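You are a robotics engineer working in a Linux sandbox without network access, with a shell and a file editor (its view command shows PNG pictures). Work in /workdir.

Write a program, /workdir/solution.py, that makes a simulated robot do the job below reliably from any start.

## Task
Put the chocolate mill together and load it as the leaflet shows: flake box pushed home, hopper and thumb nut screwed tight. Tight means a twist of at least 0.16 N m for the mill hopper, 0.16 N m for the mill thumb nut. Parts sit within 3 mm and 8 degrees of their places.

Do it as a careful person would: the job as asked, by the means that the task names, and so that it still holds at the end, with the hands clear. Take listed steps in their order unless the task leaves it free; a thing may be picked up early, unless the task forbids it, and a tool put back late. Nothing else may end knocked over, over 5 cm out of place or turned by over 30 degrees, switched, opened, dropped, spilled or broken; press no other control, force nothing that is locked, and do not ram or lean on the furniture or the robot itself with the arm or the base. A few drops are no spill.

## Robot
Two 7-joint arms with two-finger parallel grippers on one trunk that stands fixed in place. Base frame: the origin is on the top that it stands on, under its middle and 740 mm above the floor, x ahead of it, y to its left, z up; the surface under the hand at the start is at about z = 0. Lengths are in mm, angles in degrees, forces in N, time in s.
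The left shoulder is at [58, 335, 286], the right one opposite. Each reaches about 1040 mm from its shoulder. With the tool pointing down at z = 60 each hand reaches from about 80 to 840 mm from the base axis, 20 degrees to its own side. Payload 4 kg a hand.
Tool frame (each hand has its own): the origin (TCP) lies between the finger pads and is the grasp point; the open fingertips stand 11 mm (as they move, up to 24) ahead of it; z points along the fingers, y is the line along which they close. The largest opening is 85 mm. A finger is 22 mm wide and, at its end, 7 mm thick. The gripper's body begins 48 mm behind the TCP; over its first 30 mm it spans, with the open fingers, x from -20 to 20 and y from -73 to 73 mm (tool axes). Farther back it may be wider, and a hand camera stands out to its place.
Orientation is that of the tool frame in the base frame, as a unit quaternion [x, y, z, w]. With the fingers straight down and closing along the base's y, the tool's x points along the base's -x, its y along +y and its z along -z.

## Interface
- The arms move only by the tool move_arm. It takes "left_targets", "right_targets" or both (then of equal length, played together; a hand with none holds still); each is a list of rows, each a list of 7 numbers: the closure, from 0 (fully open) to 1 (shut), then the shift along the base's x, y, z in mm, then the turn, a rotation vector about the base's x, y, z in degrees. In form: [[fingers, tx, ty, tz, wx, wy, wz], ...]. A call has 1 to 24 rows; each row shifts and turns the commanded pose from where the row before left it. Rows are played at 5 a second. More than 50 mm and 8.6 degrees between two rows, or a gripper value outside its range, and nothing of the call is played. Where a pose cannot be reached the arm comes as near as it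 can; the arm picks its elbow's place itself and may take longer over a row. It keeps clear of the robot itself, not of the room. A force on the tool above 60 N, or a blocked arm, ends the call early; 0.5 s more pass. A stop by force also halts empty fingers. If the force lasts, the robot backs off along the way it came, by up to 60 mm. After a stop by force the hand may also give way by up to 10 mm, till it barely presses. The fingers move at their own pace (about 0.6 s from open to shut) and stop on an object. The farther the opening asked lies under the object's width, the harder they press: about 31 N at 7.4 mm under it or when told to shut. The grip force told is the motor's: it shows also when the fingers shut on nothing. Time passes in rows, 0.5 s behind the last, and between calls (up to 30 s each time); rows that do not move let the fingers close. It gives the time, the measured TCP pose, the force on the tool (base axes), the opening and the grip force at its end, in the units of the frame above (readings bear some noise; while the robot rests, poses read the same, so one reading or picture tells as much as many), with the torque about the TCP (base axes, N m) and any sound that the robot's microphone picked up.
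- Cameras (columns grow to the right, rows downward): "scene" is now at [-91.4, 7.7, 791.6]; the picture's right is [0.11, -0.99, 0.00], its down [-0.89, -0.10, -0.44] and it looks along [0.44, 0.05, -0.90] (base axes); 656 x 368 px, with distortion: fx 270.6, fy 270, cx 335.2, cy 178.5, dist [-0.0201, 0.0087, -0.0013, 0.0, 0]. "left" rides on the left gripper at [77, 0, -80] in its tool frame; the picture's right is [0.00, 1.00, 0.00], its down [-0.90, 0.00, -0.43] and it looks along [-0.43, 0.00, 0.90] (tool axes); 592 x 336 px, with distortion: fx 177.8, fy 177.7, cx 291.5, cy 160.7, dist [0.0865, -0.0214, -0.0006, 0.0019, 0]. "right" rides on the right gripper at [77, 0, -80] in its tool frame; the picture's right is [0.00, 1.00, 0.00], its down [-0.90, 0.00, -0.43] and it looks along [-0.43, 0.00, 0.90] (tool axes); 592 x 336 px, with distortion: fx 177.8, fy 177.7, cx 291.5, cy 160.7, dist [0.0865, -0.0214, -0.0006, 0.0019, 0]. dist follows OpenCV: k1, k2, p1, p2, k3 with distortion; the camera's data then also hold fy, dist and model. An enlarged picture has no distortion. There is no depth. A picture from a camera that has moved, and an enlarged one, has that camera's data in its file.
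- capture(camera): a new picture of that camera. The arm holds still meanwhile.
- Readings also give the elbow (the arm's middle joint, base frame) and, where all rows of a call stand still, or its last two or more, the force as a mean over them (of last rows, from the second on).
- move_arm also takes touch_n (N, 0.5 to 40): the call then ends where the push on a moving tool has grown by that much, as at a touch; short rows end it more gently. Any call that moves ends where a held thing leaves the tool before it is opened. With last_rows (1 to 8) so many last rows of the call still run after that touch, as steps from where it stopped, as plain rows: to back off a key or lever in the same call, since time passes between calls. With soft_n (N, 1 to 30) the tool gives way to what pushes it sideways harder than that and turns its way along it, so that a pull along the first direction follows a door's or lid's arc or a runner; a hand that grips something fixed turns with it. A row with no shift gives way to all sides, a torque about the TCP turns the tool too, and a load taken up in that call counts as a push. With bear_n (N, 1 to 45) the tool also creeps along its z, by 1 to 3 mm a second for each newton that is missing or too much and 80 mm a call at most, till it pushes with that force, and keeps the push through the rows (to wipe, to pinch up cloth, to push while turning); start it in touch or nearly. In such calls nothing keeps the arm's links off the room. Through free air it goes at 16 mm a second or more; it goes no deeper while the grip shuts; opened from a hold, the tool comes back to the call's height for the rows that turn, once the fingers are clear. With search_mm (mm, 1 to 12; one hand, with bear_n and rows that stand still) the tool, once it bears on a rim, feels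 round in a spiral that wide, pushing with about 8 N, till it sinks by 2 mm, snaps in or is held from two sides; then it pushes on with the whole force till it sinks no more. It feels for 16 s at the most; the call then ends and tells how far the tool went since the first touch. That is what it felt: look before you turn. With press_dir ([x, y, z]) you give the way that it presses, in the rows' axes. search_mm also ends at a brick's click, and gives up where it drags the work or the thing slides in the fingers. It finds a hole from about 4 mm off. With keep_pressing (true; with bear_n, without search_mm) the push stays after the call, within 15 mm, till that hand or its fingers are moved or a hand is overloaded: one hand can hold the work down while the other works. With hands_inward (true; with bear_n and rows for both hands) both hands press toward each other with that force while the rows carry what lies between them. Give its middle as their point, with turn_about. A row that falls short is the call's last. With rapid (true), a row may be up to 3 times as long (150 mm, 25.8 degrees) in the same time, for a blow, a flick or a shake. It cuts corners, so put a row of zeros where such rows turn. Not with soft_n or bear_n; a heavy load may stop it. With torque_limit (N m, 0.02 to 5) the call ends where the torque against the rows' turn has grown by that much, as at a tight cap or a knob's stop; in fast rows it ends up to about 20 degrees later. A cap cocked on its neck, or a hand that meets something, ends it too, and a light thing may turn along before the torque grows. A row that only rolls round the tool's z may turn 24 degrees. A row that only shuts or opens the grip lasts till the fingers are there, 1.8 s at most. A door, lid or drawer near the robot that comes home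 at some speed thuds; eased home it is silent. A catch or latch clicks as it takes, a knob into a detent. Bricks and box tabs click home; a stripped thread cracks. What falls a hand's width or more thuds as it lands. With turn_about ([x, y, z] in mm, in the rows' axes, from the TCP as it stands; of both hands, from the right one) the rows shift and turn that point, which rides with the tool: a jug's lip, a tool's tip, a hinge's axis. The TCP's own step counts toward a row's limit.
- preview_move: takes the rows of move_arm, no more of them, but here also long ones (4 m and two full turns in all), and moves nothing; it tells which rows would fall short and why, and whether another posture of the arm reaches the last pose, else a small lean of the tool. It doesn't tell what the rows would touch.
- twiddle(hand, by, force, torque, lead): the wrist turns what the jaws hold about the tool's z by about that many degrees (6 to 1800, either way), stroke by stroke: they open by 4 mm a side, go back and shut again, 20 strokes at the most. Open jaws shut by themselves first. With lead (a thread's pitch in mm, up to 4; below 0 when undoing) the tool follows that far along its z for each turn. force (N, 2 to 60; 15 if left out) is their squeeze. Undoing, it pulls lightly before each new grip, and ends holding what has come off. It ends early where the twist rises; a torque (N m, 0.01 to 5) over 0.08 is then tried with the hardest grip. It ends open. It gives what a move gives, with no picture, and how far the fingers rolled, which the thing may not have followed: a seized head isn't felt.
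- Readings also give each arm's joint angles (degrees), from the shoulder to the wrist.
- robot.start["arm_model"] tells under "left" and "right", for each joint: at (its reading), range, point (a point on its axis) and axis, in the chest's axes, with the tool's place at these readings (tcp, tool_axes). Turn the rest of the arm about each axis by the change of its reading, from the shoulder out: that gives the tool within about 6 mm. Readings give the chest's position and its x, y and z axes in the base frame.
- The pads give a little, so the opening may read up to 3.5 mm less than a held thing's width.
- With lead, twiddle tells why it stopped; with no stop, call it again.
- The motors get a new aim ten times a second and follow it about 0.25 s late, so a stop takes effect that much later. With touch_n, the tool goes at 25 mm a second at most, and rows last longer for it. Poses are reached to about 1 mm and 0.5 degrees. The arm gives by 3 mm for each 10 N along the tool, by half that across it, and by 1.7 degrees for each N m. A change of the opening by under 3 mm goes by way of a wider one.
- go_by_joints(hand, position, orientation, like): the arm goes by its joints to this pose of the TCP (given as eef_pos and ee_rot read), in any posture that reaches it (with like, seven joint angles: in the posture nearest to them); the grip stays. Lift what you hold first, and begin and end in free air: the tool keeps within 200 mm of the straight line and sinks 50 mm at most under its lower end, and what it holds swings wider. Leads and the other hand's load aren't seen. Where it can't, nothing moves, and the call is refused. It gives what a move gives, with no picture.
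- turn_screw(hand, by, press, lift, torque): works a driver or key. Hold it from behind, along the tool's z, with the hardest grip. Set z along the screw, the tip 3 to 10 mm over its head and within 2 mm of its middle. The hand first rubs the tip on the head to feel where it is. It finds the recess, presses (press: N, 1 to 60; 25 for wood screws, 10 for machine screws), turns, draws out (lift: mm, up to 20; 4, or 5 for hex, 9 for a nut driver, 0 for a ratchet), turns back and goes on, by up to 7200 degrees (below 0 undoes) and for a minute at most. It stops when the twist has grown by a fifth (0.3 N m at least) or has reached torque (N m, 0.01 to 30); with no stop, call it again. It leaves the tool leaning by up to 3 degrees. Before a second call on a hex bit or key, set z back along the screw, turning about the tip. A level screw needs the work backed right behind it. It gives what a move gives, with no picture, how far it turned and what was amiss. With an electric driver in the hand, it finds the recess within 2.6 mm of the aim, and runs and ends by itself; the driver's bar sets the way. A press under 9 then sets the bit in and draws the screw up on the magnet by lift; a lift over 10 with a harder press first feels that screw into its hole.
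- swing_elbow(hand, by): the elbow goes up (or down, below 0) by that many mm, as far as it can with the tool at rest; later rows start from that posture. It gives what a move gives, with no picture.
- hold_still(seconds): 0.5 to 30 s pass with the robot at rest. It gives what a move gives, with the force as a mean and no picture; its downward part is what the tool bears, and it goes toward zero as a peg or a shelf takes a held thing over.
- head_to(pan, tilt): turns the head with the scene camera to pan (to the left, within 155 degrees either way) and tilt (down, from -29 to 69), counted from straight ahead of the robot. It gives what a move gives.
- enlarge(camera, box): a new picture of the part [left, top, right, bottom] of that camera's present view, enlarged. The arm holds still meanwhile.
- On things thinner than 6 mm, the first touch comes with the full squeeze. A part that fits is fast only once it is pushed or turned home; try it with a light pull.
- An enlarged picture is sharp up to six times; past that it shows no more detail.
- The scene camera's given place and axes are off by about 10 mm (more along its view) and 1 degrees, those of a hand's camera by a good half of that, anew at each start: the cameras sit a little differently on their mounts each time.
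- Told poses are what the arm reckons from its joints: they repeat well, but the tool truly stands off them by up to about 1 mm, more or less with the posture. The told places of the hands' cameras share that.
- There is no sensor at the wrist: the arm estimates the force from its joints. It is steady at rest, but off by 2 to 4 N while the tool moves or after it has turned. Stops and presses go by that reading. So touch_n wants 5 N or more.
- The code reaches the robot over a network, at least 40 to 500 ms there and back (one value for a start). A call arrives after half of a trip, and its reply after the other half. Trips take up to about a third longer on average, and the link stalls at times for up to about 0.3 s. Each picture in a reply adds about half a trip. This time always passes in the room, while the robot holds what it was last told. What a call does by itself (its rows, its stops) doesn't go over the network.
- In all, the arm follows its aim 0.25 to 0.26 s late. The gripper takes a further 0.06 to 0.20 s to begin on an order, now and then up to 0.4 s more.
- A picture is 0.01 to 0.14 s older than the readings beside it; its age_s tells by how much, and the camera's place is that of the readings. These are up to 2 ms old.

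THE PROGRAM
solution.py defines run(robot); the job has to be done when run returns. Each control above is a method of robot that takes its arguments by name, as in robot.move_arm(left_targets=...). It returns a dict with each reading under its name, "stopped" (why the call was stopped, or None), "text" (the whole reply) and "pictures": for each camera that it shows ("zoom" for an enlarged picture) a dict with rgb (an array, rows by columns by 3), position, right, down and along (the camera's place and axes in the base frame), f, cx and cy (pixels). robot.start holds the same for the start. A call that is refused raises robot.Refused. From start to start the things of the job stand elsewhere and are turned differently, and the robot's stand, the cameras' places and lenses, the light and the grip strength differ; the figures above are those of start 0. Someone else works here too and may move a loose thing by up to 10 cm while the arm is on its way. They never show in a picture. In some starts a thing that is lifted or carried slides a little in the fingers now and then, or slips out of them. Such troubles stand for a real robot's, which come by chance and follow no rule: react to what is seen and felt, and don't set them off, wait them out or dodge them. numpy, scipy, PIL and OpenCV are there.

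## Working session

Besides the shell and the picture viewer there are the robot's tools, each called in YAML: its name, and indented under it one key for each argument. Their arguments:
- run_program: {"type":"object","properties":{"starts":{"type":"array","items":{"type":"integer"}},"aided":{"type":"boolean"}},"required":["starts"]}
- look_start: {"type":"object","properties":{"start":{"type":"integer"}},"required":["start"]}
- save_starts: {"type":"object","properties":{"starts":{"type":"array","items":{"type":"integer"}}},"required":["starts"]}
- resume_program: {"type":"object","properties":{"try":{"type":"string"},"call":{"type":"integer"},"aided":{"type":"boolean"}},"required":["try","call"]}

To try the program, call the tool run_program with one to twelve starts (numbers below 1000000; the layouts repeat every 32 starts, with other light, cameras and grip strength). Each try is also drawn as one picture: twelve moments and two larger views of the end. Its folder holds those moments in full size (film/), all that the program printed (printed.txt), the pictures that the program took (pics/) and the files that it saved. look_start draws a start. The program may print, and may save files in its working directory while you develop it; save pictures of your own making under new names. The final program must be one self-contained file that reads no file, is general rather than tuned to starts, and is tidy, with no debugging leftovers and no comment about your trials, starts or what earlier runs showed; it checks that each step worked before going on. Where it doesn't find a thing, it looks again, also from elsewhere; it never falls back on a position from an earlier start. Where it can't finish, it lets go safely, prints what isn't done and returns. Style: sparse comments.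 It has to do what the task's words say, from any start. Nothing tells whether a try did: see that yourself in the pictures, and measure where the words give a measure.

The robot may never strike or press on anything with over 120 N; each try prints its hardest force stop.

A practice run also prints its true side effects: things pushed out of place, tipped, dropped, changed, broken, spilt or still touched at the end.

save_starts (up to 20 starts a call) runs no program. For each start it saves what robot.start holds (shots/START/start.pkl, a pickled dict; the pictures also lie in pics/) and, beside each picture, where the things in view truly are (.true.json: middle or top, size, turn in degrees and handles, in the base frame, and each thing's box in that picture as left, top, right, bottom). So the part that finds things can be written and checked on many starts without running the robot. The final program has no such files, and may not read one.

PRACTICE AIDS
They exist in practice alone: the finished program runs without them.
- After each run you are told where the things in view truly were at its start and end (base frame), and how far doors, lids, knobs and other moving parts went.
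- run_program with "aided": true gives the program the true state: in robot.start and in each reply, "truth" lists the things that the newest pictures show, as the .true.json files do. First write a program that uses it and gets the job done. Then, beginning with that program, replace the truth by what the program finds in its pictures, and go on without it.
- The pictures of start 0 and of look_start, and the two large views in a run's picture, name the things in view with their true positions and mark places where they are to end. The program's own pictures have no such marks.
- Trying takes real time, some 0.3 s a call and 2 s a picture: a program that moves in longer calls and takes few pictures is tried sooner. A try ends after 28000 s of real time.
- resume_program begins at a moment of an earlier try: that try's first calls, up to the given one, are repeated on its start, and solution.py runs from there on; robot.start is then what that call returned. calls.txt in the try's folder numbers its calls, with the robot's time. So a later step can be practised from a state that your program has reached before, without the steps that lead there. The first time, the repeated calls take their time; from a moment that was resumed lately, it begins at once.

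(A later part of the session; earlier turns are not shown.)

View /workdir/tmp/a.png

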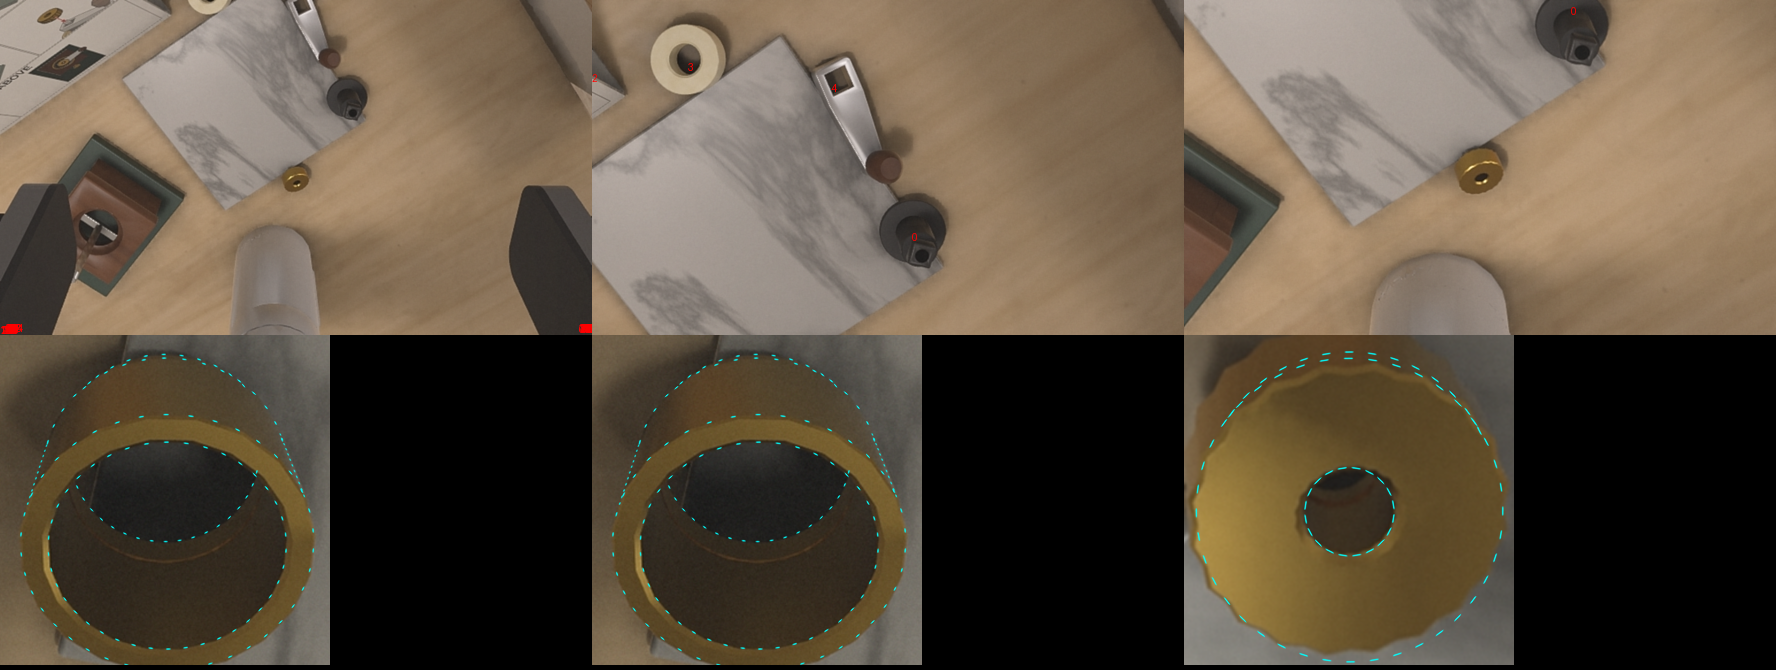

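```bash
cd /workdir && ls . src tools runs && wc -l src/* && cat src/a_geom.py src/b_shapes.py
```

```text
.:
pics
runs
shots
solution.py
src
start0
tmp
tools

runs:
001_start0
003_start0
004_start0
005_start8
006_start0
006_start2
006_start7
006_start9
007_start1
007_start10
007_start11
007_start13
007_start14
007_start3
007_start39
007_start4

src:
a_geom.py
b_shapes.py
c_parts.py
d_view.py
e_find.py
f_arm.py
g_room.py
h_eyes.py
i_job.py

tools:
build.py
dev.py
dims.py
dims2.py
ed.py
explib.py
lib.py
mont.py
tab.py
   84 src/a_geom.py
  127 src/b_shapes.py
  172 src/c_parts.py
  192 src/d_view.py
  193 src/e_find.py
  145 src/f_arm.py
  164 src/g_room.py
  176 src/h_eyes.py
  127 src/i_job.py
 1380 total
"""Puts the chocolate mill together in the leaflet's order.

Parts are found by matching their edges in the pictures. Lengths are in mm and
angles in degrees; a pose is a 4 x 4 matrix.
"""
import copy
import functools
import itertools

import cv2
import numpy as np
from scipy import ndimage
from scipy.optimize import least_squares
from scipy.spatial.distance import cdist
from scipy.spatial.transform import Rotation

X, Y, Z = np.eye(3)


# ---------------------------------------------------------------- geometry

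def pose(position=(0, 0, 0), rotation=None):
    result = np.eye(4)
    result[:3, 3] = position
    if rotation is not None:
        result[:3, :3] = rotation
    return result


def shift(x, y, z):
    return pose((x, y, z))


def turn(vector):
    return pose(rotation=cv2.Rodrigues(np.radians(np.asarray(vector, float)))[0])


def turn_vector(frame):
    return Rotation.from_matrix(frame[:3, :3]).as_rotvec(degrees=True)


def inverse(frame):
    return pose(-frame[:3, :3].T @ frame[:3, 3], frame[:3, :3].T)


def apply(frame, points):
    return np.asarray(points, float) @ frame[:3, :3].T + frame[:3, 3]


def nudged(frame, step, vector=(0, 0, 0)):
    """The frame shifted, and turned about its own origin, in the parent's axes."""
    return pose(frame[:3, 3] + step, turn(vector)[:3, :3] @ frame[:3, :3])


def difference(start, end):
    """The shift and the turn that lead from one pose to another."""
    return np.r_[end[:3, 3] - start[:3, 3], turn_vector(end @ inverse(start))]


def close(first, second, distance, angle):
    change = difference(first, second)
    return length(change[:3]) < distance and length(change[3:]) < angle


def length(vector):
    return np.linalg.norm(vector, axis=-1)


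def unit(vector):
    return vector / np.maximum(length(vector), 1e-9)[..., None]


def heading(vector):
    return float(np.degrees(np.arctan2(vector[1], vector[0])))


def angle_between(a, b):
    return float(np.degrees(np.arccos(np.clip(unit(a) @ unit(b), -1, 1))))


def wrapped(angle, period=360):
    return (angle + period / 2) % period - period / 2


# ---------------------------------------------------------------- shapes

class Cone:
    """A cut cone about the z of its frame; rims tells which ends show an edge."""

    def __init__(self, r0, r1, z0, z1, rims=(1, 1), frame=None, hole=False, paint=None, count=40):
        self.r, self.z, self.rims, self.hole, self.paint = (r0, r1), (z0, z1), rims, hole, paint
        self.frame = np.eye(4) if frame is None else frame
        self.back = inverse(self.frame)
        angles = np.arange(count) * 2 * np.pi / count
        self.ring = np.stack([np.cos(angles), np.sin(angles), 0 * angles], 1)
        self.slope = (r1 - r0) / (z1 - z0)
        self.steps = max(1, round((z1 - z0) / 3))

    def depth(self, points):
        x, y, z = np.moveaxis(apply(self.back, points), -1, 0)
        side = np.hypot(x, y) - self.r[0] - self.slope * (z - self.z[0])
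        ends = np.maximum(self.z[0] - z, z - self.z[1])
        return np.maximum(side, ends - 0.6 * self.hole)

    def line(self, outward):
        low, high = (outward * r + Z * z for r, z in zip(self.r, self.z))
        return segment(low, high, self.steps)

    def edges(self, eye):
        found = [(self.ring * r + Z * z, np.cross(Z, self.ring))
                 for r, z, shown in zip(self.r, self.z, self.rims) if shown]
        x, y, z = apply(self.back, eye)
        graze = (self.r[0] + self.slope * (z - self.z[0])) / max(np.hypot(x, y), 1e-6)
        if abs(graze) < 1 and not self.hole:
            for angle in np.arctan2(y, x) + np.array([-1, 1]) * np.arccos(graze):
                found.append(self.line(X * np.cos(angle) + Y * np.sin(angle)))
        return [(apply(self.frame, p), d @ self.frame[:3, :3].T) for p, d in found]

    def skin(self):
        ring = self.ring[::2]
        found = [self.line(outward)[0] for outward in ring]
        found += [ring * r * k + Z * z for r, z in zip(self.r, self.z) for k in (0.6, 0.75, 0.92, 1)]
        return apply(self.frame, np.concatenate(found))


class Prism:
    """A convex outline, given anticlockwise, drawn out along z."""

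    def __init__(self, outline, z0, z1, rims=(1, 1), hole=False, paint=None, spacing=3.0, posts=True):
        self.corners = np.c_[np.array(outline, float), np.zeros(len(outline))]
        self.z, self.rims, self.hole, self.paint, self.posts = (z0, z1), rims, hole, paint, posts
        self.sides = np.roll(self.corners, -1, 0) - self.corners
        self.normals = unit(np.cross(self.sides, Z))
        self.offsets = (self.normals * self.corners).sum(1)
        self.steps = [max(1, round(size / spacing)) for size in (*length(self.sides), z1 - z0)]

    def depth(self, points):
        side = (points @ self.normals.T - self.offsets).max(-1)
        ends = np.maximum(self.z[0] - points[..., 2], points[..., 2] - self.z[1])
        return np.maximum(side, ends - 0.6 * self.hole)

    def edges(self, eye):
        found = [segment(corner + Z * z, corner + side + Z * z, steps)
                 for z, shown in zip(self.z, self.rims) if shown
                 for corner, side, steps in zip(self.corners, self.sides, self.steps)]
        facing = self.normals @ eye > self.offsets
        for corner, outline in zip(self.corners, facing != np.roll(facing, 1)):
            if outline and self.posts and not self.hole:
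                found.append(segment(corner + Z * self.z[0], corner + Z * self.z[1], self.steps[-1]))
        return found

    def skin(self):
        ring = np.concatenate([self.corners] + [segment(c, c + s, (n + 1) // 2)[0]
                                                for c, s, n in zip(self.corners, self.sides, self.steps)])
        middle = self.corners.mean(0)
        found = [ring + Z * z for z in np.linspace(*self.z, self.steps[-1] // 2 + 2)]
        found += [middle + (ring - middle) * k + Z * z for z in self.z for k in (0.3, 0.6, 0.8, 0.92)]
        return np.concatenate(found)


def segment(start, end, steps):
    share = (np.arange(steps)[:, None] + 0.7) / (steps + 0.4)
    return start + share * (end - start), np.tile(unit(end - start), (steps, 1))


def block(x0, x1, y0, y1, z0, z1, **options):
    return Prism([(x0, y0), (x1, y0), (x1, y1), (x0, y1)], z0, z1, **options)


class Shape:
    """Solids and holes; a hole is cut from all that is listed before it. Edges are soft over so many mm."""

    def __init__(self, *pieces, soft=0.25):
        self.pieces, self.soft = pieces, soft
        skins = [piece.skin() for piece in pieces]
        paints = np.concatenate([[piece.paint or ""] * len(skin) for piece, skin in zip(pieces, skins)])
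        skin = np.concatenate(skins)
        outside = np.abs(self.depth(skin)) < 0.2
        self.skin, self.paints = skin[outside], paints[outside]
        self.low, self.high = self.skin.min(0), self.skin.max(0)
        self.middle = (self.low + self.high) / 2
        self.radius = float(length(self.skin - self.middle).max())

    def depth(self, points):
        """About the distance from the surface; below zero inside."""
        result = np.full(points.shape[:-1], 1e3)
        for piece in self.pieces:
            own = piece.depth(points)
            result = np.maximum(result, -own) if piece.hole else np.minimum(result, own)
        return result

    def shows(self, points, eye):
        reach = np.r_[0.7, 1.5, 2.5, np.linspace(4, 1.6 * self.radius, 16)]
        rays = points[:, None] + unit(eye - points)[:, None] * reach[:, None]
        return self.depth(rays).min(1) > -0.15

    def hides(self, points, eye):
        """Whether it stands between the eye and these points of something else."""
        toward = unit(eye - points)
        nearest = ((self.middle - points) * toward).sum(-1, keepdims=True)
        reach = np.maximum(nearest + np.linspace(-1, 1, 28) * self.radius, 3)
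        return self.depth(points[..., None, :] + toward[..., None, :] * reach[..., None]).min(-1) < 0.7

    def edges(self, eye, stride=1):
        """Points and directions of the edges that show from the eye."""
        found = [edge for piece in self.pieces for edge in piece.edges(eye)]
        points, directions = (np.concatenate(column)[::stride] for column in zip(*found))
        keep = (np.abs(self.depth(points)) < 0.25) & self.shows(points, eye)
        return points[keep], directions[keep]
```

```bash
cd /workdir && cat src/c_parts.py src/d_view.py
```

```text
# ---------------------------------------------------------------- the things

DOWN = turn(X * 180)
MOUNT = shift(77, 0, -80) @ turn(Y * -25.47) @ turn(Z * 90)
PALM = 48

# Heights and depths in the base's own frame: z is the spindle, the drawer opens to -y.
DECK, HOUSING_FRONT, HOUSING_TOP, HOPPER_RIM, SPINDLE_TIP = 16, -47, 70, 112, 153
BOX_HALF, BOX_KNOB_END, BOX_KNOB_HEIGHT, CRANK_THROW = 39, -61, 19.3, 61.3


def fingertip(width):
    """How far the fingertips stand ahead of the TCP at that opening."""
    return float(np.sqrt(57.15 ** 2 - (width / 2 - 4.9) ** 2)) - 32.5


@functools.cache
def hand_model(width):
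    """The hand's shape at an opening of whole mm, and points all over it."""
    half, tip = width / 2, fingertip(width)
    pieces = [block(-20, 20, -45, 45, -78, -PALM, spacing=5), block(-14, 14, -73, 73, -95, -55, spacing=5),
              block(-38, 38, -40, 40, -142, -78, spacing=8), block(57, 108, -22, 22, -120, -69, spacing=5),
              block(-78, 44, -46, 46, -190, -140, spacing=8)]
    for reach, inner, outer, back, front in ((11, 0, 7.5, 38, 0), (8, 0, 15, 45, 16), (19.5, 0, 16, 60, 37),
                                             (14, 8, 33, 62, 43)):
        pieces += [block(-reach, reach, *sorted((side * (half + inner), side * (half + outer))),
                         tip - back, tip - front, spacing=3.5) for side in (-1, 1)]
    for side in (-1, 1):
        pieces.append(block(-19.5, 19.5, *sorted((side * (6 + 0.45 * half), side * (48 + 0.6 * half))),
                            -55, tip - 60, spacing=5))
    shape = Shape(*pieces)
    cells = np.round(shape.skin / np.where(shape.skin[:, 2:] > -20, 3, 8))
    return shape, shape.skin[np.unique(cells, axis=0, return_index=True)[1]]


class Grip:
    """A way to hold a part: the tool's pose in the part's frame, and the opening."""

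    def __init__(self, width, point, spin, pitch, reach):
        self.width, self.pitch, self.reach = width, pitch, reach
        self.frame = (pose(point) @ turn(Z * spin) @ DOWN @ turn(Y * pitch)
                      @ shift(0, 0, reach - fingertip(width)))

    def suits(self, shape):
        """Whether the hand comes in and shuts without meeting the rest of the part."""
        states = ((self.width + 2.5, 0), (self.width + 13, 0), (self.width + 13, 12), (self.width + 13, 25))
        return all(shape.depth(apply(self.frame, hand_model(round(width))[1] - Z * back)).min() > 0.5
                   for width, back in states)


def top_grips(width, point, lowest, spins, pitches=(0,)):
    """Grips from above that leave the part bare below the given height."""
    return [Grip(width, point, spin, pitch,
                 (point[2] - lowest - 11 * abs(np.sin(np.radians(pitch)))) / np.cos(np.radians(pitch)))
            for pitch in pitches for spin in spins]


def side_grips(width, point, spins, reaches):
    """Grips from all round, to stand a part up or bring it within reach."""
    return [Grip(width, point, spin, pitch, reach)
            for pitch in range(-150, 151, 15) for spin in spins for reach in reaches]


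class Thing:
    """A thing on the table; frame is its pose, once it has been found.

    It looks the same again after a turn by period (0: round), may also lie on its rests, and is let go
    slack mm before its seat because the hand can't follow it further.
    """

    def __init__(self, name, shape, paint, period=360, seat=None, rests=(), grips=(), spare_grips=(), slack=0):
        self.name, self.shape, self.paint, self.period = name, shape, paint, period
        self.seat, self.rests, self.grips, self.spare_grips = seat, rests, grips, spare_grips
        self.slack, self.frame, self.fitted = slack, None, False

    @property
    def middle(self):
        return apply(self.frame, self.shape.middle)

    @property
    def is_loose(self):
        return self.seat is not None and not self.fitted


def make_base():
    return Thing("base", Shape(
        block(-47, 47, -47, 47, 61.5, 69, rims=(0, 1), posts=False, spacing=4, paint="brown"),
        Cone(28.7, 28.7, 61.5, 69, hole=True),
        block(-47, 47, -47, 47, 54, 61.5, rims=(1, 0), posts=False, spacing=4, paint="brown"),
        Cone(21.9, 21.9, 54, 61.5, rims=(0, 1), hole=True),
        block(-44, -30, -44, 44, 14.5, 54, rims=(1, 0), spacing=5),
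        block(30, 44, -44, 44, 14.5, 54, rims=(1, 0), spacing=5),
        block(-31, 31, 36, 44, 14.5, 54, rims=(1, 0), posts=False, spacing=5),
        block(-65, 65, -105, 60, 0, 14.5, spacing=5, paint="green"),
        block(-22, 22, -4, 4, 56, 60.5, rims=(0, 1), posts=False),
        Cone(4, 4, 60.5, 150, rims=(0, 0)),
        Cone(3, 3, 150, SPINDLE_TIP, rims=(0, 1), count=16)), "green")


def make_parts():
    """The parts in the leaflet's order, each with its seat on the base."""
    round_spins = range(0, 360, 15)
    lying, flipped = turn(X * 90), turn(X * 180)
    pull, knob = shift(0, -BOX_HALF, BOX_KNOB_HEIGHT) @ lying, shift(CRANK_THROW, 0, 0)
    box = Thing("flake box", Shape(
        block(-28.2, 28.2, -38.4, 38.4, 0, 35, paint="beech"),
        block(-24.1, 24.1, -35.3, 35.3, 4, 35, rims=(0, 1), hole=True),
        Cone(4.8, 4.8, 0, 10.8, (0, 0), pull),
        Cone(8.7, 8.7, 10.8, 18.6, (1, 0), pull, paint="brass", count=20),
        Cone(8.7, 6, 18.6, 21.9, (0, 1), pull, paint="brass", count=20), soft=0.8),
        "brass", 360, shift(0, -3.5, DECK), (turn(Y * 90), turn(Y * -90), turn(X * -90), flipped),
        top_grips(57, (0, -24, 25), 14, [-90], (0, -10, -20, 10)) + top_grips(57, (0, -24, 25), 12, [90], (30, 40)),
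        [g for y in (-20, 0, 20) for g in side_grips(57, (0, y, 22), (-90, 90), [8])], 45)
    disc = Thing("grating disc", Shape(
        Cone(26.8, 26.8, 0, 2, rims=(0, 1), paint="steel", count=56),
        Cone(8.9, 8.9, 2, 17.4, paint="steel", count=24),
        Cone(4.55, 4.55, 0, 17.4, hole=True, count=16)),
        "steel", 0, shift(0, 0, 62), (flipped, turn(X * 138)),
        top_grips(17.8, (0, 0, 14), 8, round_spins),
        side_grips(17.8, (0, 0, 12), round_spins, [4]) + side_grips(54, (0, 0, 1), round_spins, [6]), 14)
    hopper = Thing("hopper", Shape(
        Cone(29.45, 29.45, 10.3, 47.5, paint="brass"),
        Cone(27.5, 27.5, 0.4, 10.3, rims=(1, 0), paint="brass"),
        Cone(23.95, 23.95, 0.4, 47.5, hole=True), soft=0.4),
        "brass", 0, shift(0, 0, 64), (lying, flipped),
        top_grips(59, (0, 0, 41), 33, round_spins),
        side_grips(59, (0, 0, 32), round_spins, (12, 5)))
    wheel = Thing("chocolate wheel", Shape(
        Cone(22.6, 22.6, 1.4, 25.35, paint="cream"),
        Cone(21.2, 22.6, 0, 1.4, rims=(0, 0)),
        Cone(10.4, 10.4, 0, 1.4, rims=(0, 0), hole=True),
        Cone(10.4, 10.4, 1.4, 25.35, hole=True, count=28)),
        "cream", 0, shift(0, 0, 64), (lying,),
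        top_grips(45.2, (0, 0, 23), 17, round_spins),
        side_grips(45.2, (0, 0, 17), round_spins, (9, 4)), 33)
    plate = Thing("press plate", Shape(
        Cone(22.75, 22.75, 0.2, 4.35, paint="black"),
        Cone(12, 12, 4.35, 39.5, rims=(0, 1), paint="black", count=24),
        block(-7.15, 7.15, -7.15, 7.15, 39.5, 50.75, spacing=2, paint="black"),
        Cone(4.45, 4.45, 0, 50.75, hole=True, count=16)),
        "black", 90, shift(0, 0, 90), (turn(X * 107),),
        top_grips(14.4, (0, 0, 46), 40.5, range(0, 360, 90)),
        side_grips(24, (0, 0, 27), round_spins, (10, 5)))
    crank = Thing("crank", Shape(
        Prism([(-12.9, -12.9), (12.6, -12.9), (65, -7.5), (68, -3), (68, 3), (65, 7.5), (12.6, 12.9), (-12.9, 12.9)],
              0.2, 11.8, paint="steel"),
        block(-7.8, 7.8, -7.8, 7.8, 0.2, 11.8, hole=True, spacing=2),
        Cone(4.8, 4.8, 11.8, 20.5, (0, 0), knob),
        Cone(9.6, 11, 20.5, 35.3, (1, 0), knob, paint="brown", count=24),
        Cone(11, 7, 35.3, 43, (0, 1), knob, paint="brown", count=20)),
        "brown", 360, shift(0, 0, 129.5), (turn(X * 86), turn(X * -86), turn(Y * 155)),
        top_grips(26, (3, 0, 7), 2.5, (0, 180)),
        side_grips(22, (CRANK_THROW, 0, 30), round_spins, (8, 5))
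        + side_grips(26, (3, 0, 6), (0, 180), [4]))
    nut = Thing("thumb nut", Shape(
        Cone(15, 15, 4.2, 15.15, paint="brass"),
        Cone(10, 10, 0, 4.2, rims=(0, 0)),
        Cone(4.35, 4.35, 0, 15.15, rims=(0, 1), hole=True, count=20)),
        "brass", 0, shift(0, 0, 141.5), (lying, flipped),
        top_grips(30, (0, 0, 11), 5, round_spins),
        side_grips(30, (0, 0, 11), round_spins, (4, 1)))
    return box, disc, hopper, wheel, plate, crank, nut


TABLE_WIDTH, TABLE_DEPTH, COUNTER_HEIGHT, COUNTER_FREE = 1200, 830, 180, 140
BOARD = Shape(block(-100, 100, -100, 100, 0, 8, spacing=8))
LEAFLET = Shape(block(-210, 210, 0, 297, -40, 0, rims=(0, 1), posts=False, spacing=12))
LEAFLET_LEAN = turn(Z * -90) @ turn(X * 63)
TRUNK = Shape(Cone(52, 52, 0, 60), block(-60, 72, -28, 28, 0, 140, spacing=30),
              block(-160, 30, -35, 35, 0, 850, spacing=90))


# ---------------------------------------------------------------- pictures

# The range of each paint's tones, counted from those of the table's wood.
PAINTS = {
    "wood": ((-1.2, -0.05, -0.07), (0.5, 0.05, 0.09)),
    "grey": ((-1.0, -0.26, -0.32), (0.7, -0.15, -0.19)),
    "steel": ((-0.6, -0.28, -0.34), (0.8, -0.11, -0.15)),
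    "black": ((-1.8, -0.28, -0.36), (-0.5, -0.10, -0.16)),
    "green": ((-1.2, -0.52, -0.28), (-0.1, -0.27, -0.12)),
    "brown": ((-1.1, 0.08, -0.17), (-0.25, 0.32, 0.0)),
    "brass": ((-1.2, 0.04, 0.24), (0.3, 0.36, 0.75)),
    "beech": ((-1.0, 0.04, 0.03), (0.3, 0.18, 0.18)),
    "cream": ((-0.3, -0.20, -0.14), (0.7, -0.06, 0.03)),
}
PAINT_SLACK = np.float32([0.12, 0.025, 0.03])


class View:
    """A picture as tones (brightness and two colour ratios, all logarithmic), with its camera."""

    def __init__(self, picture, frame=None, wood=(0, 0, 0), hidden=None):
        self.rgb = np.asarray(picture["rgb"])
        self.f, self.centre = float(picture["f"]), np.array([picture["cx"], picture["cy"]], float)
        self.bend = np.array(picture.get("dist", (0, 0))[:2], float)
        self.frame = camera_frame(picture) if frame is None else frame
        self.wood, self.hidden = np.float32(wood), hidden
        self.size = np.array(self.rgb.shape[1::-1])
        red, green, blue = cv2.split(np.log(cv2.GaussianBlur(self.rgb.astype(np.float32), (0, 0), 0.7) + 14))
        self.tones = cv2.merge([(red + green + blue) / 3, 2 * (red - green), 1.5 * (green - blue)]) - self.wood

    def grain(self):
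        """The contrast that plain surfaces show."""
        smooth = cv2.blur(self.tones, (1, 4))
        return float(np.percentile(length(smooth[::2, 2::2] - smooth[::2, :-2:2]), 40))

    def around(self, point, radius, scale):
        """The part of the picture round a point, at so many pixels for one mm at most."""
        middle, half = self.project(point), 1.2 * radius * self.scale(point)
        low = np.clip(middle - half, 0, self.size - 16).astype(int)
        high = np.clip(middle + half, low + 16, self.size).astype(int)
        zoom = min(1.0, max(scale / self.scale(point), 12 / (high - low).min()))
        rgb = cv2.resize(self.rgb[low[1]:high[1], low[0]:high[0]], None, fx=zoom, fy=zoom,
                         interpolation=cv2.INTER_AREA)
        cx, cy = (self.centre - low + 0.5) * zoom - 0.5
        return View(dict(rgb=rgb, f=self.f * zoom, cx=cx, cy=cy, dist=self.bend), self.frame, self.wood, self.hidden)

    def past(self, things):
        """The same picture, leaving out what these things hide."""
        posed = [(thing.shape, inverse(thing.frame)) for thing in things]
        view = copy.copy(self)
        view.hidden = lambda points, eye: np.any(
            [self.hidden(points, eye)] + [shape.hides(apply(back, points), apply(back, eye)) for shape, back in posed], 0)
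        return view

    def ray(self, pixel):
        bent = (np.asarray(pixel, float) - self.centre) / self.f
        flat = bent
        for _ in range(4):
            flat = bent / (1 + self.bend[0] * (flat @ flat) + self.bend[1] * (flat @ flat) ** 2)
        return self.frame[:3, :3] @ np.r_[flat, 1]

    def point_at(self, pixel, height):
        ray = self.ray(pixel)
        return self.frame[:3, 3] + ray * (height - self.frame[2, 3]) / min(ray[2], -0.05)

    def project(self, points):
        local = apply(inverse(self.frame), points)
        flat = local[..., :2] / np.maximum(local[..., 2:], 1)
        if self.bend.any():
            square = np.minimum((flat ** 2).sum(-1, keepdims=True), 3.5)
            flat = flat * (1 + self.bend[0] * square + self.bend[1] * square ** 2)
        return flat * self.f + self.centre

    def covers(self, points, margin=3):
        pixels = self.project(points)
        inside = ((pixels > margin) & (pixels < self.size - 1 - margin)).all(-1)
        return inside if self.hidden is None else inside & ~self.hidden(points, self.frame[:3, 3])

    def scale(self, point):
        """Pixels for one mm at that point."""
        return self.f / max((point - self.frame[:3, 3]) @ self.frame[:3, 2], 20)

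    def sample(self, pixels, image=None):
        image = self.tones if image is None else image
        flat = pixels.reshape(len(pixels), -1, 2).astype(np.float32)
        values = cv2.remap(image, flat, None, cv2.INTER_LINEAR, borderMode=cv2.BORDER_REPLICATE)
        return values.reshape(pixels.shape[:-1] + image.shape[2:])


def likeness(tones, paint):
    low, high = np.float32(PAINTS[paint])
    beyond = np.maximum(np.maximum(low - tones, tones - high), 0) / PAINT_SLACK
    return np.exp(-0.5 * (beyond ** 2).sum(-1))


def wood_tone(picture, spots):
    """The tone of the wood among those spots of the table."""
    view = View(picture)
    tones = view.sample(view.project(spots[view.covers(spots)]))
    return np.median(tones[tones[:, 2] > np.percentile(tones[:, 2], [5, 85]).mean()], 0)


def camera_frame(picture):
    axes = np.stack([picture[name] for name in ("right", "down", "along")], 1)
    return pose(picture["position"], Rotation.from_matrix(axes).as_matrix())


class Trace:
    """How strong the picture's edges are across each edge of a posed shape."""

    def __init__(self, shape, frame, view, reach):
        points, directions = shape.edges(apply(inverse(frame), view.frame[:3, 3]))
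        points, directions = apply(frame, points), directions @ frame[:3, :3].T
        along = view.project(points + 0.1 * directions) - view.project(points)
        self.scale = view.scale(apply(frame, shape.middle))
        keep = view.covers(points) & (length(along) > 0.025 * self.scale)
        self.share = float(keep.mean())
        self.points, along = points[keep], unit(along[keep])
        if len(self.points) < 8:
            self.points = self.points[:0]
            return
        self.pixels = view.project(self.points)
        self.across = along[:, ::-1] * (1, -1)
        self.pull = np.stack([((view.project(self.points + 0.1 * axis) - self.pixels) * self.across).sum(1)
                              for axis in (X, Y, Z)], 1) * 10 / self.scale
        stride = max(0.5, reach * self.scale / 14)
        count = int(max(reach * self.scale, 2.5) / stride) + 1
        gap = max(1, round(max(1.0, shape.soft * self.scale) / stride))
        offsets = np.arange(-count - gap, count + gap + 1) * stride
        spread = np.linspace(-1, 1, 5) * max(1.5, 1.1 * self.scale)
        grid = (self.pixels[:, None, None] + self.across[:, None, None] * offsets[:, None, None]
                + along[:, None, None] * spread[:, None])
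        tones = view.sample(grid).mean(2)
        self.contrast = length(tones[:, 2 * gap:] - tones[:, :-2 * gap])
        self.offsets = offsets[gap:-gap] / self.scale
        floor = max(0.02, 2.2 * view.grain)
        self.weight = (self.contrast ** 2 / (self.contrast ** 2 + floor ** 2)) ** 2 * np.sqrt(
            self.contrast / np.maximum(self.contrast.max(1, keepdims=True), 1e-6))
        peak = ndimage.maximum_filter1d(self.contrast, 2 * gap + 1, axis=1)
        self.weight *= (self.contrast / np.maximum(peak, 1e-6)) ** 4

    def match(self, moved, blur):
        """Where the nearest strong edge lies for each point, and how sure that is."""
        blur = max(blur, 0.7 / self.scale)
        weight = self.weight * np.exp(-0.5 * ((self.offsets - moved[:, None]) / blur) ** 2)
        return weight @ self.offsets / (weight.sum(1) + 1e-9), weight.max(1)


def fit(shape, frame, view, blurs, give, home=None):
    """Moves a posed shape onto the picture's edges.

    give tells how far it may stray from home: mm along, then degrees about, the base frame's axes.
    """
    home = frame if home is None else home
    stiff = np.diag(1 / np.array(give, float) ** 2)
    for blur in blurs:
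        trace = Trace(shape, frame, view, 3 * blur)
        if not len(trace.points):
            break
        slopes = np.c_[trace.pull, np.radians(np.cross(trace.points - frame[:3, 3], trace.pull))]
        strayed, step = difference(home, frame), np.zeros(6)
        for _ in range(6):
            aim, sure = trace.match(slopes @ step, blur)
            weighted = slopes.T * sure / (8 * blur ** 2)
            step = np.linalg.solve(weighted @ slopes + stiff, weighted @ aim - stiff @ strayed)
        frame = nudged(frame, step[:3], step[3:])
    return frame


def reconcile(shape, sightings, mount):
    """The pose on the table and the camera's mount that agree best with all sightings, and the mm left over.

    A sighting is the tool's pose, the view, and the shape's pose in that view.
    """
    rays = []
    for tool, view, frame in sightings:
        points = Trace(shape, frame, view, 1).points
        rays.append((tool, apply(inverse(frame), points), apply(inverse(view.frame), points)))

    def unpack(values):
        return shift(*values[:2], 0) @ turn(Z * values[2]), nudged(mount, values[3:6], values[6:])

    def misses(values):
        placed, mounted = unpack(values)
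        return np.concatenate([np.cross(apply(inverse(tool @ mounted) @ placed, points), unit(seen))
                               for tool, points, seen in rays]).ravel()

    result = least_squares(misses, np.r_[frame[:2, 3], heading(frame[:3, 0]), np.zeros(6)])
    return *unpack(result.x), float(np.sqrt(3 * np.mean(result.fun ** 2)))
```

```bash
cd /workdir && cat src/e_find.py src/f_arm.py
```

```text
# ---------------------------------------------------------------- finding things

LEVEL = (30, 30, 0.5, 0.2, 0.2, 30)


def edge_maps(view):
    """For eight directions, how clearly an edge runs across it at each pixel."""
    dx, dy = (cv2.Sobel(view.tones, cv2.CV_32F, *order, scale=0.25) for order in ((1, 0), (0, 1)))
    xx, xy, yy = (dx * dx).sum(-1), (dx * dy).sum(-1), (dy * dy).sum(-1)
    floor = max(0.04 ** 2, 6 * float(np.percentile(xx + yy, 30)))
    maps = []
    for angle in np.arange(8) * np.pi / 8:
        cos, sin = float(np.cos(angle)), float(np.sin(angle))
        power = cos * cos * xx + 2 * cos * sin * xy + sin * sin * yy
        clear = cv2.GaussianBlur(power / (power + floor) * (power / (xx + yy + 1e-9)) ** 3, (0, 0), 0.8)
        maps.append(clear - 0.5 * cv2.GaussianBlur(clear, (0, 0), 4))
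    return maps


def turnings(thing):
    """The ways it may stand: upright, or leaning on an edge."""
    spins = [turn(Z * spin) for spin in np.arange(0, thing.period or 1, 7.5 if thing.period == 360 else 22.5)]
    if thing.seat is None:
        return spins
    leans = ([turn(axis * 11) for axis in (X, -X, Y, -Y)] if thing.period == 360 else
             [turn(apply(turn(Z * way), X * lean)) for lean in (14, 29) for way in range(0, 360, 40)])
    return [spin @ lean for spin in spins for lean in [np.eye(4), *leans]]


def levelled(frame):
    """The frame with its z set upright."""
    return nudged(frame, 0, unit(np.cross(frame[:3, 2], Z)) * angle_between(frame[:3, 2], Z))


def settle(shape, frame, view):
    """Slides a pose along the line of sight till it rests on the table or a board, and fits it there."""
    flat = angle_between(frame[:3, 2], Z) < 3.2
    for blur in (0.8, 0.5, 0.35):
        frame = levelled(frame) if flat else frame
        foot, sight = apply(frame, shape.skin)[:, 2].min(), apply(frame, shape.middle) - view.frame[:3, 3]
        if foot < BOARD.high[2] + 5:
            frame = nudged(frame, sight / sight[2] * (BOARD.high[2] * (foot > BOARD.middle[2]) - foot))
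        frame = fit(shape, frame, view, [blur], (5, 5, 0.03, *[0.01 if flat else 3] * 2, 5))
    return frame


def painted(shape, frame, eye):
    """Some of the points that show from the eye, for each paint."""
    found = {}
    for paint in sorted(set(shape.paints) - {""}):
        points = shape.skin[shape.paints == paint]
        points = points[::len(points) // 45 | 1]
        points = points[shape.shows(points, apply(inverse(frame), eye))]
        if len(points) > 3:
            found[paint] = apply(frame, points + 0.12 * (points.mean(0) - points))
    return found


def paint_match(shape, frame, view):
    shares = []
    for paint, points in painted(shape, frame, view.frame[:3, 3]).items():
        points = points[view.covers(points)]
        if len(points) > 3:
            shares.append(likeness(view.sample(view.project(points)), paint).mean())
    return float(np.mean(shares)) if shares else 0.0


def quality(shape, frame, view):
    """From 0 to 1: how well the picture bears out the shape in that pose."""
    trace = Trace(shape, frame, view, 4)
    if not len(trace.points):
        return 0.0
    edges = trace.match(np.zeros(len(trace.points)), 0.6)[1].mean()
    return float(edges * min(1, 0.2 + paint_match(shape, frame, view)) * min(1, trace.share / 0.6))


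def search(thing, view, near, reach, turns, ground=4.0, keep=6):
    """The best pose for the thing within reach of a point, and its quality."""
    shape, eye = thing.shape, view.frame[:3, 3]
    small = view.around(near, reach + shape.radius, 34 / shape.radius)
    paints = sorted(set(shape.paints) - {""})
    span = int(reach * small.scale(near)) + 1
    maps = np.pad(np.array(edge_maps(small) + [likeness(small.tones, paint) for paint in paints], np.float32),
                  ((0, 0), (2 * span, 2 * span), (2 * span, 2 * span)))
    windows = np.lib.stride_tricks.sliding_window_view(maps, (2 * span + 1,) * 2, axis=(1, 2))

    def tally(layers, pixels):
        column, row = np.clip(np.round(pixels).astype(int) + span, 0, small.size + 2 * span - 1).T
        return windows[layers, row, column].mean(0)

    guesses = []
    for turning in turns:
        centred = turning @ pose(-shape.middle)
        height = near[2] if ground is None else ground - apply(centred, shape.skin[::3])[:, 2].min()
        frame = pose(small.point_at(small.project(near), height)) @ centred
        points, directions = shape.edges(apply(inverse(frame), eye), 2)
        pixels = small.project(apply(frame, points))
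        along = small.project(apply(frame, points + directions)) - pixels
        score = tally(np.round(np.arctan2(along[:, 0], -along[:, 1]) * 8 / np.pi).astype(int) % 8, pixels)
        for paint, spots in painted(shape, frame, eye).items():
            score = score + 0.25 / len(paints) * tally(8 + paints.index(paint), small.project(spots))
        row, column = np.unravel_index(score.argmax(), score.shape)
        middle = small.point_at(small.project(near) + (column - span, row - span), height)
        guesses.append((score.max(), pose(middle) @ centred))
    guesses.sort(key=lambda guess: -guess[0])
    coarse = shape.radius / 22
    give = (30, 30, 8, *((8, 8, 10) if thing.seat is not None else (1, 1, 10)))
    fits = [fit(shape, frame, view, (coarse, coarse, 0.6 * coarse, 0.8, 0.5), give) for _, frame in guesses[:keep]]
    return max(((frame, quality(shape, frame, view)) for frame in fits), key=lambda found: found[1])


def hints(thing, view, count):
    """Pixels where the thing's paint gathers; steel also has to be dotted with holes."""
    scale = view.scale(view.point_at(view.size / 2, 0))
    size = min(12.0, thing.shape.radius / 3) if thing.period != 360 or thing.seat is None else 6.0
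    clue = likeness(cv2.GaussianBlur(view.tones, (0, 0), 1.0), thing.paint)
    if thing.paint == "steel":
        kernel = cv2.getStructuringElement(cv2.MORPH_ELLIPSE, (2 * int(2 * scale + 1) + 1,) * 2)
        clue = clue * np.clip(cv2.morphologyEx(view.tones[..., 0], cv2.MORPH_BLACKHAT, kernel) * 12 - 0.3, 0.1, 4)
    clue = cv2.GaussianBlur(clue, (0, 0), max(1.0, size * scale))
    rows, columns = np.nonzero((clue == ndimage.maximum_filter(clue, int(40 * scale) | 1)) & (clue > 0.12))
    order = np.argsort(-clue[rows, columns])[:count]
    return list(zip(columns[order], rows[order]))


class Plan:
    """The table from above: where wood shows, and where something grey."""

    CELL = 5.0

    def __init__(self, view):
        self.view = view
        xs, ys = np.arange(-150, 1100, self.CELL), np.arange(-1000, 1000, self.CELL)
        self.points = np.stack(np.meshgrid(xs, ys, [0.0], indexing="ij"), -1)[:, :, 0]
        seen = view.covers(self.points.reshape(-1, 3)).reshape(len(xs), len(ys))
        tones = view.sample(view.project(self.points))
        self.wood, self.grey = (np.float32(likeness(tones, paint) * seen) for paint in ("wood", "grey"))

    def walls(self):
        """The table's right, left and far edges, as outward normals and offsets."""
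        wood = ndimage.binary_opening(cv2.blur(self.wood, (3, 3)) > 0.6, iterations=2)
        spots, offsets = self.points[wood & (self.points[..., 0] > 0)], np.arange(200, 1100, self.CELL)
        unlikely = (np.maximum(np.abs(offsets + offsets[:, None] - TABLE_WIDTH) - 30, 0) / 8) ** 2

        def ending(points, normal):
            counts = np.histogram(points @ normal, np.arange(180, 1160, self.CELL))[0]
            sums = np.convolve(counts, np.ones(4), "valid")
            return (sums[:-9] - sums[5:-4] - 2 * sums[9:])[:len(offsets)]

        found = []
        for skew in np.arange(-60, 60, 0.5):
            ahead, left, _ = turn(Z * skew)[:3, :3].T
            sides = ending(spots, -left)[:, None] + ending(spots, left) - unlikely
            to_right, to_left = offsets[list(np.unravel_index(sides.argmax(), sides.shape))]
            far = ending(spots[(spots @ left < to_left) & (spots @ left > -to_right)], ahead)
            found.append((sides.max() + far.max(), [(-left, to_right), (left, to_left), (ahead, offsets[far.argmax()])]))
        return max(found, key=lambda entry: entry[0])[1]

    def find(self, patches, spins, allowed):
        """Where grey (weight above zero) and wooden patches fit best: the score and the pose."""
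        half = int(np.abs([patch[:4] for patch in patches]).max() * 1.42 / self.CELL)
        steps = np.arange(-half, half + 1) * self.CELL
        grid = np.stack(np.meshgrid(steps, steps, [0.0], indexing="ij"), -1)[:, :, 0]
        best = (-1.0, None)
        for spin in spins:
            x, y, _ = np.moveaxis(apply(turn(Z * -spin), grid), -1, 0)
            masks = [(x > x0) & (x <= x1) & (y > y0) & (y <= y1) for x0, x1, y0, y1, _ in patches]
            kernel = sum(mask * patch[4] / mask.sum() for mask, patch in zip(masks, patches))
            score = cv2.filter2D(self.grey - self.wood, -1, np.float32(kernel), borderType=cv2.BORDER_CONSTANT)
            cell = np.unravel_index(np.where(allowed, score, -1).argmax(), score.shape)
            if score[cell] > best[0]:
                best = (score[cell], pose(self.points[cell]) @ turn(Z * spin))
        return best

    def leaflet(self, skew, inside):
        patches = [(0, 70, -205, 205, 0.4), (-30, 0, -210, 210, -0.3),
                   (0, 50, 230, 270, -0.15), (0, 50, -270, -230, -0.15)]
        foot = self.find(patches, skew + np.arange(-20, 21, 2), inside > 100)[1]
        return fit(LEAFLET, foot @ LEAFLET_LEAN, self.view, (12, 8, 5, 3), (20, 20, 0.5, 0.2, 0.2, 3))

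    def boards(self, allowed):
        patches = [(-100, 100, -100, 100, 0.6), (100, 120, -100, 100, -0.1), (-120, -100, -100, 100, -0.1),
                   (-100, 100, 100, 120, -0.1), (-100, 100, -120, -100, -0.1)]
        found = []
        while len(found) < 4:
            score, board = self.find(patches, range(0, 90, 3), allowed)
            if score < 0.33:
                break
            found.append(fit(BOARD, board, self.view, (6, 4, 2.5, 2), (10, 10, 0.5, 0.2, 0.2, 3)))
            allowed = allowed & (length(self.points - board[:3, 3]) > 195)
        return found


# ---------------------------------------------------------------- arms

UPPER_ARM, FOREARM, WRIST_TO_TCP, LINK_RADIUS = 420.8, 314.4, 309.5, 48
JOINT_LOW = np.array([-170, -120, -170, 8, -170, 10, -171])
JOINT_HIGH = np.array([170, 120, 170, 143, 170, 115, 171])
JOINT_SIGNS = {"left": np.array([-1, 1, 1, 1, 1, 1, 1]), "right": np.array([1, 1, -1, 1, -1, 1, -1])}


class Setback(Exception):
    """A step went wrong and may be tried again."""


def chain(shoulder, angles):
    """The tool's pose, and each joint's place and axis."""
    frame, places, axes = pose(shoulder), [], []
    for axis, angle, link in zip((Z, Y, Z, Y, Z, Y, Z), angles, (0, 0, UPPER_ARM, 0, FOREARM, 0, WRIST_TO_TCP)):
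        places.append(frame[:3, 3])
        axes.append(frame[:3, :3] @ axis)
        frame = frame @ turn(axis * angle) @ shift(0, 0, link)
    return frame * (-1, -1, 1, 1), np.array(places), np.array(axes)


def posture(shoulder, tool, swivel=0):
    """Joint angles for a tool pose, the elbow swivelled so far from straight up."""
    wrist = apply(tool, -Z * WRIST_TO_TCP) - shoulder
    span, line = np.clip(length(wrist), 120, UPPER_ARM + FOREARM - 0.01), unit(wrist)
    up = apply(turn(line * swivel), unit(Z - line * line[2]))
    along = (UPPER_ARM ** 2 - FOREARM ** 2 + span ** 2) / (2 * span)
    upper = unit(line * along + up * np.sqrt(UPPER_ARM ** 2 - along ** 2))
    hinge = np.cross(up, line)
    rest = np.stack([np.cross(hinge, upper), hinge, upper], 1)
    first = min((ball_angles(rest, sign) for sign in (1, -1)), key=lambda angles: abs(angles[2]))
    bend = angle_between(upper, line * span - upper * UPPER_ARM)
    rest = (rest @ turn(Y * bend)[:3, :3]).T @ tool[:3, :3] * (-1, -1, 1)
    return np.r_[first, bend, ball_angles(rest, 1)]


def ball_angles(rotation, sign):
    """Turns about z, y and z that make up a rotation."""
    first, second = heading(sign * rotation[:, 2]), sign * angle_between(Z, rotation[:, 2])
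    return first, second, heading((turn(Z * first) @ turn(Y * second))[:3, :3].T @ rotation[:, 0])


def within_range(angles):
    return bool(((angles > JOINT_LOW) & (angles < JOINT_HIGH)).all())


def follow(shoulder, angles, tool):
    """The joints after a short step to that pose, with the least joint motion."""
    for _ in range(2):
        frame, places, axes = chain(shoulder, angles)
        slopes = np.c_[np.radians(np.cross(axes, frame[:3, 3] - places)), axes].T
        angles = angles + np.linalg.pinv(slopes) @ difference(frame, tool)
    return angles


def straight(start, end, step=45.0, angle=8.0):
    """Poses along the straight way, without the first."""
    change = difference(start, end)
    count = int(max(length(change[:3]) / step, length(change[3:]) / angle)) + 1
    return [nudged(start, change[:3] * k / count, change[3:] * k / count) for k in range(1, count + 1)]


def through(start, goals, step=45.0, angle=8.0):
    return [frame for a, b in zip([start, *goals], goals) for frame in straight(a, b, step, angle)]


class Arm:
    """One arm with its hand and camera; load is the part that it holds, at held in the tool's frame."""

    def __init__(self, robot, side, readings):
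        self.robot, self.side, self.readings = robot, side, readings
        self.shoulder = np.r_[robot.start["arm_model"][side]["point"][0][:2], robot.start["chest position"][2]]
        self.mount, self.opening, self.load, self.held = MOUNT, 85.0, None, None
        self.rest, self.wood = None, None

    def reading(self, name):
        return np.array(self.readings[f"{self.side}_{name}"], float)

    @property
    def tool(self):
        return pose(self.reading("eef_pos"), Rotation.from_quat(self.reading("ee_rot")).as_matrix())

    @property
    def angles(self):
        return self.reading("joint angles") * JOINT_SIGNS[self.side]

    @property
    def width(self):
        return float(self.reading("grip_width"))

    def call(self, control, **arguments):
        try:
            reply = getattr(self.robot, control)(**arguments)
        except self.robot.Refused as refusal:
            raise Setback(f"{control} was refused: {refusal}") from refusal
        self.readings.update(reply)
        if self.load:
            self.load.frame = self.tool @ self.held
        return reply

    def play(self, changes, **options):
        """Plays shifts and turns as rows; gives why they were stopped, or None."""
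        rows = [[float(np.clip(1 - self.opening / 85, 0, 1)), *map(float, change)] for change in changes]
        for first in range(0, len(rows), 24):
            stopped = self.call("move_arm", **{f"{self.side}_targets": rows[first:first + 24]}, **options)["stopped"]
            if stopped:
                return stopped
        return None

    def trace(self, frames, **options):
        return self.play([difference(a, b) for a, b in zip([self.tool, *frames], frames)], **options)

    def go(self, *goals, step=45.0, **options):
        return self.trace(through(self.tool, goals, step), **options)

    def home_in(self, goal):
        """Goes to a pose near by, and makes up for what the arm falls short."""
        for _ in range(3):
            if not close(self.tool, goal, 0.45, 0.4):
                self.go(goal, step=15)

    def set_opening(self, opening):
        self.opening = opening
        return self.play([np.zeros(6)])

    def take_posture(self, angles):
        tool = self.tool
        self.call("go_by_joints", hand=self.side, position=tool[:3, 3].tolist(),
                  orientation=Rotation.from_matrix(tool[:3, :3]).as_quat().tolist(),
                  like=(angles * JOINT_SIGNS[self.side]).tolist())

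    def links(self, angles):
        """Points along the middle of the arm, from its foot to the gripper."""
        tool, places, _ = chain(self.shoulder, angles)
        knots = [self.shoulder * (1, 1, 0), places[0], places[3], places[5], apply(tool, -Z * 160)]
        return np.concatenate([np.linspace(a, b, 10) for a, b in zip(knots, knots[1:])])

    def bulk(self, angles=None):
        """Middles of balls, as thick as the links, that cover the arm and its hand."""
        angles = self.angles if angles is None else angles
        hand = [(0, -35, -20), (0, 35, -20), (0, -35, -70), (0, 35, -70), (0, 0, -115), (70, 0, -95), (-40, 0, -165)]
        return np.concatenate([self.links(angles), apply(chain(self.shoulder, angles)[0], hand)])
```

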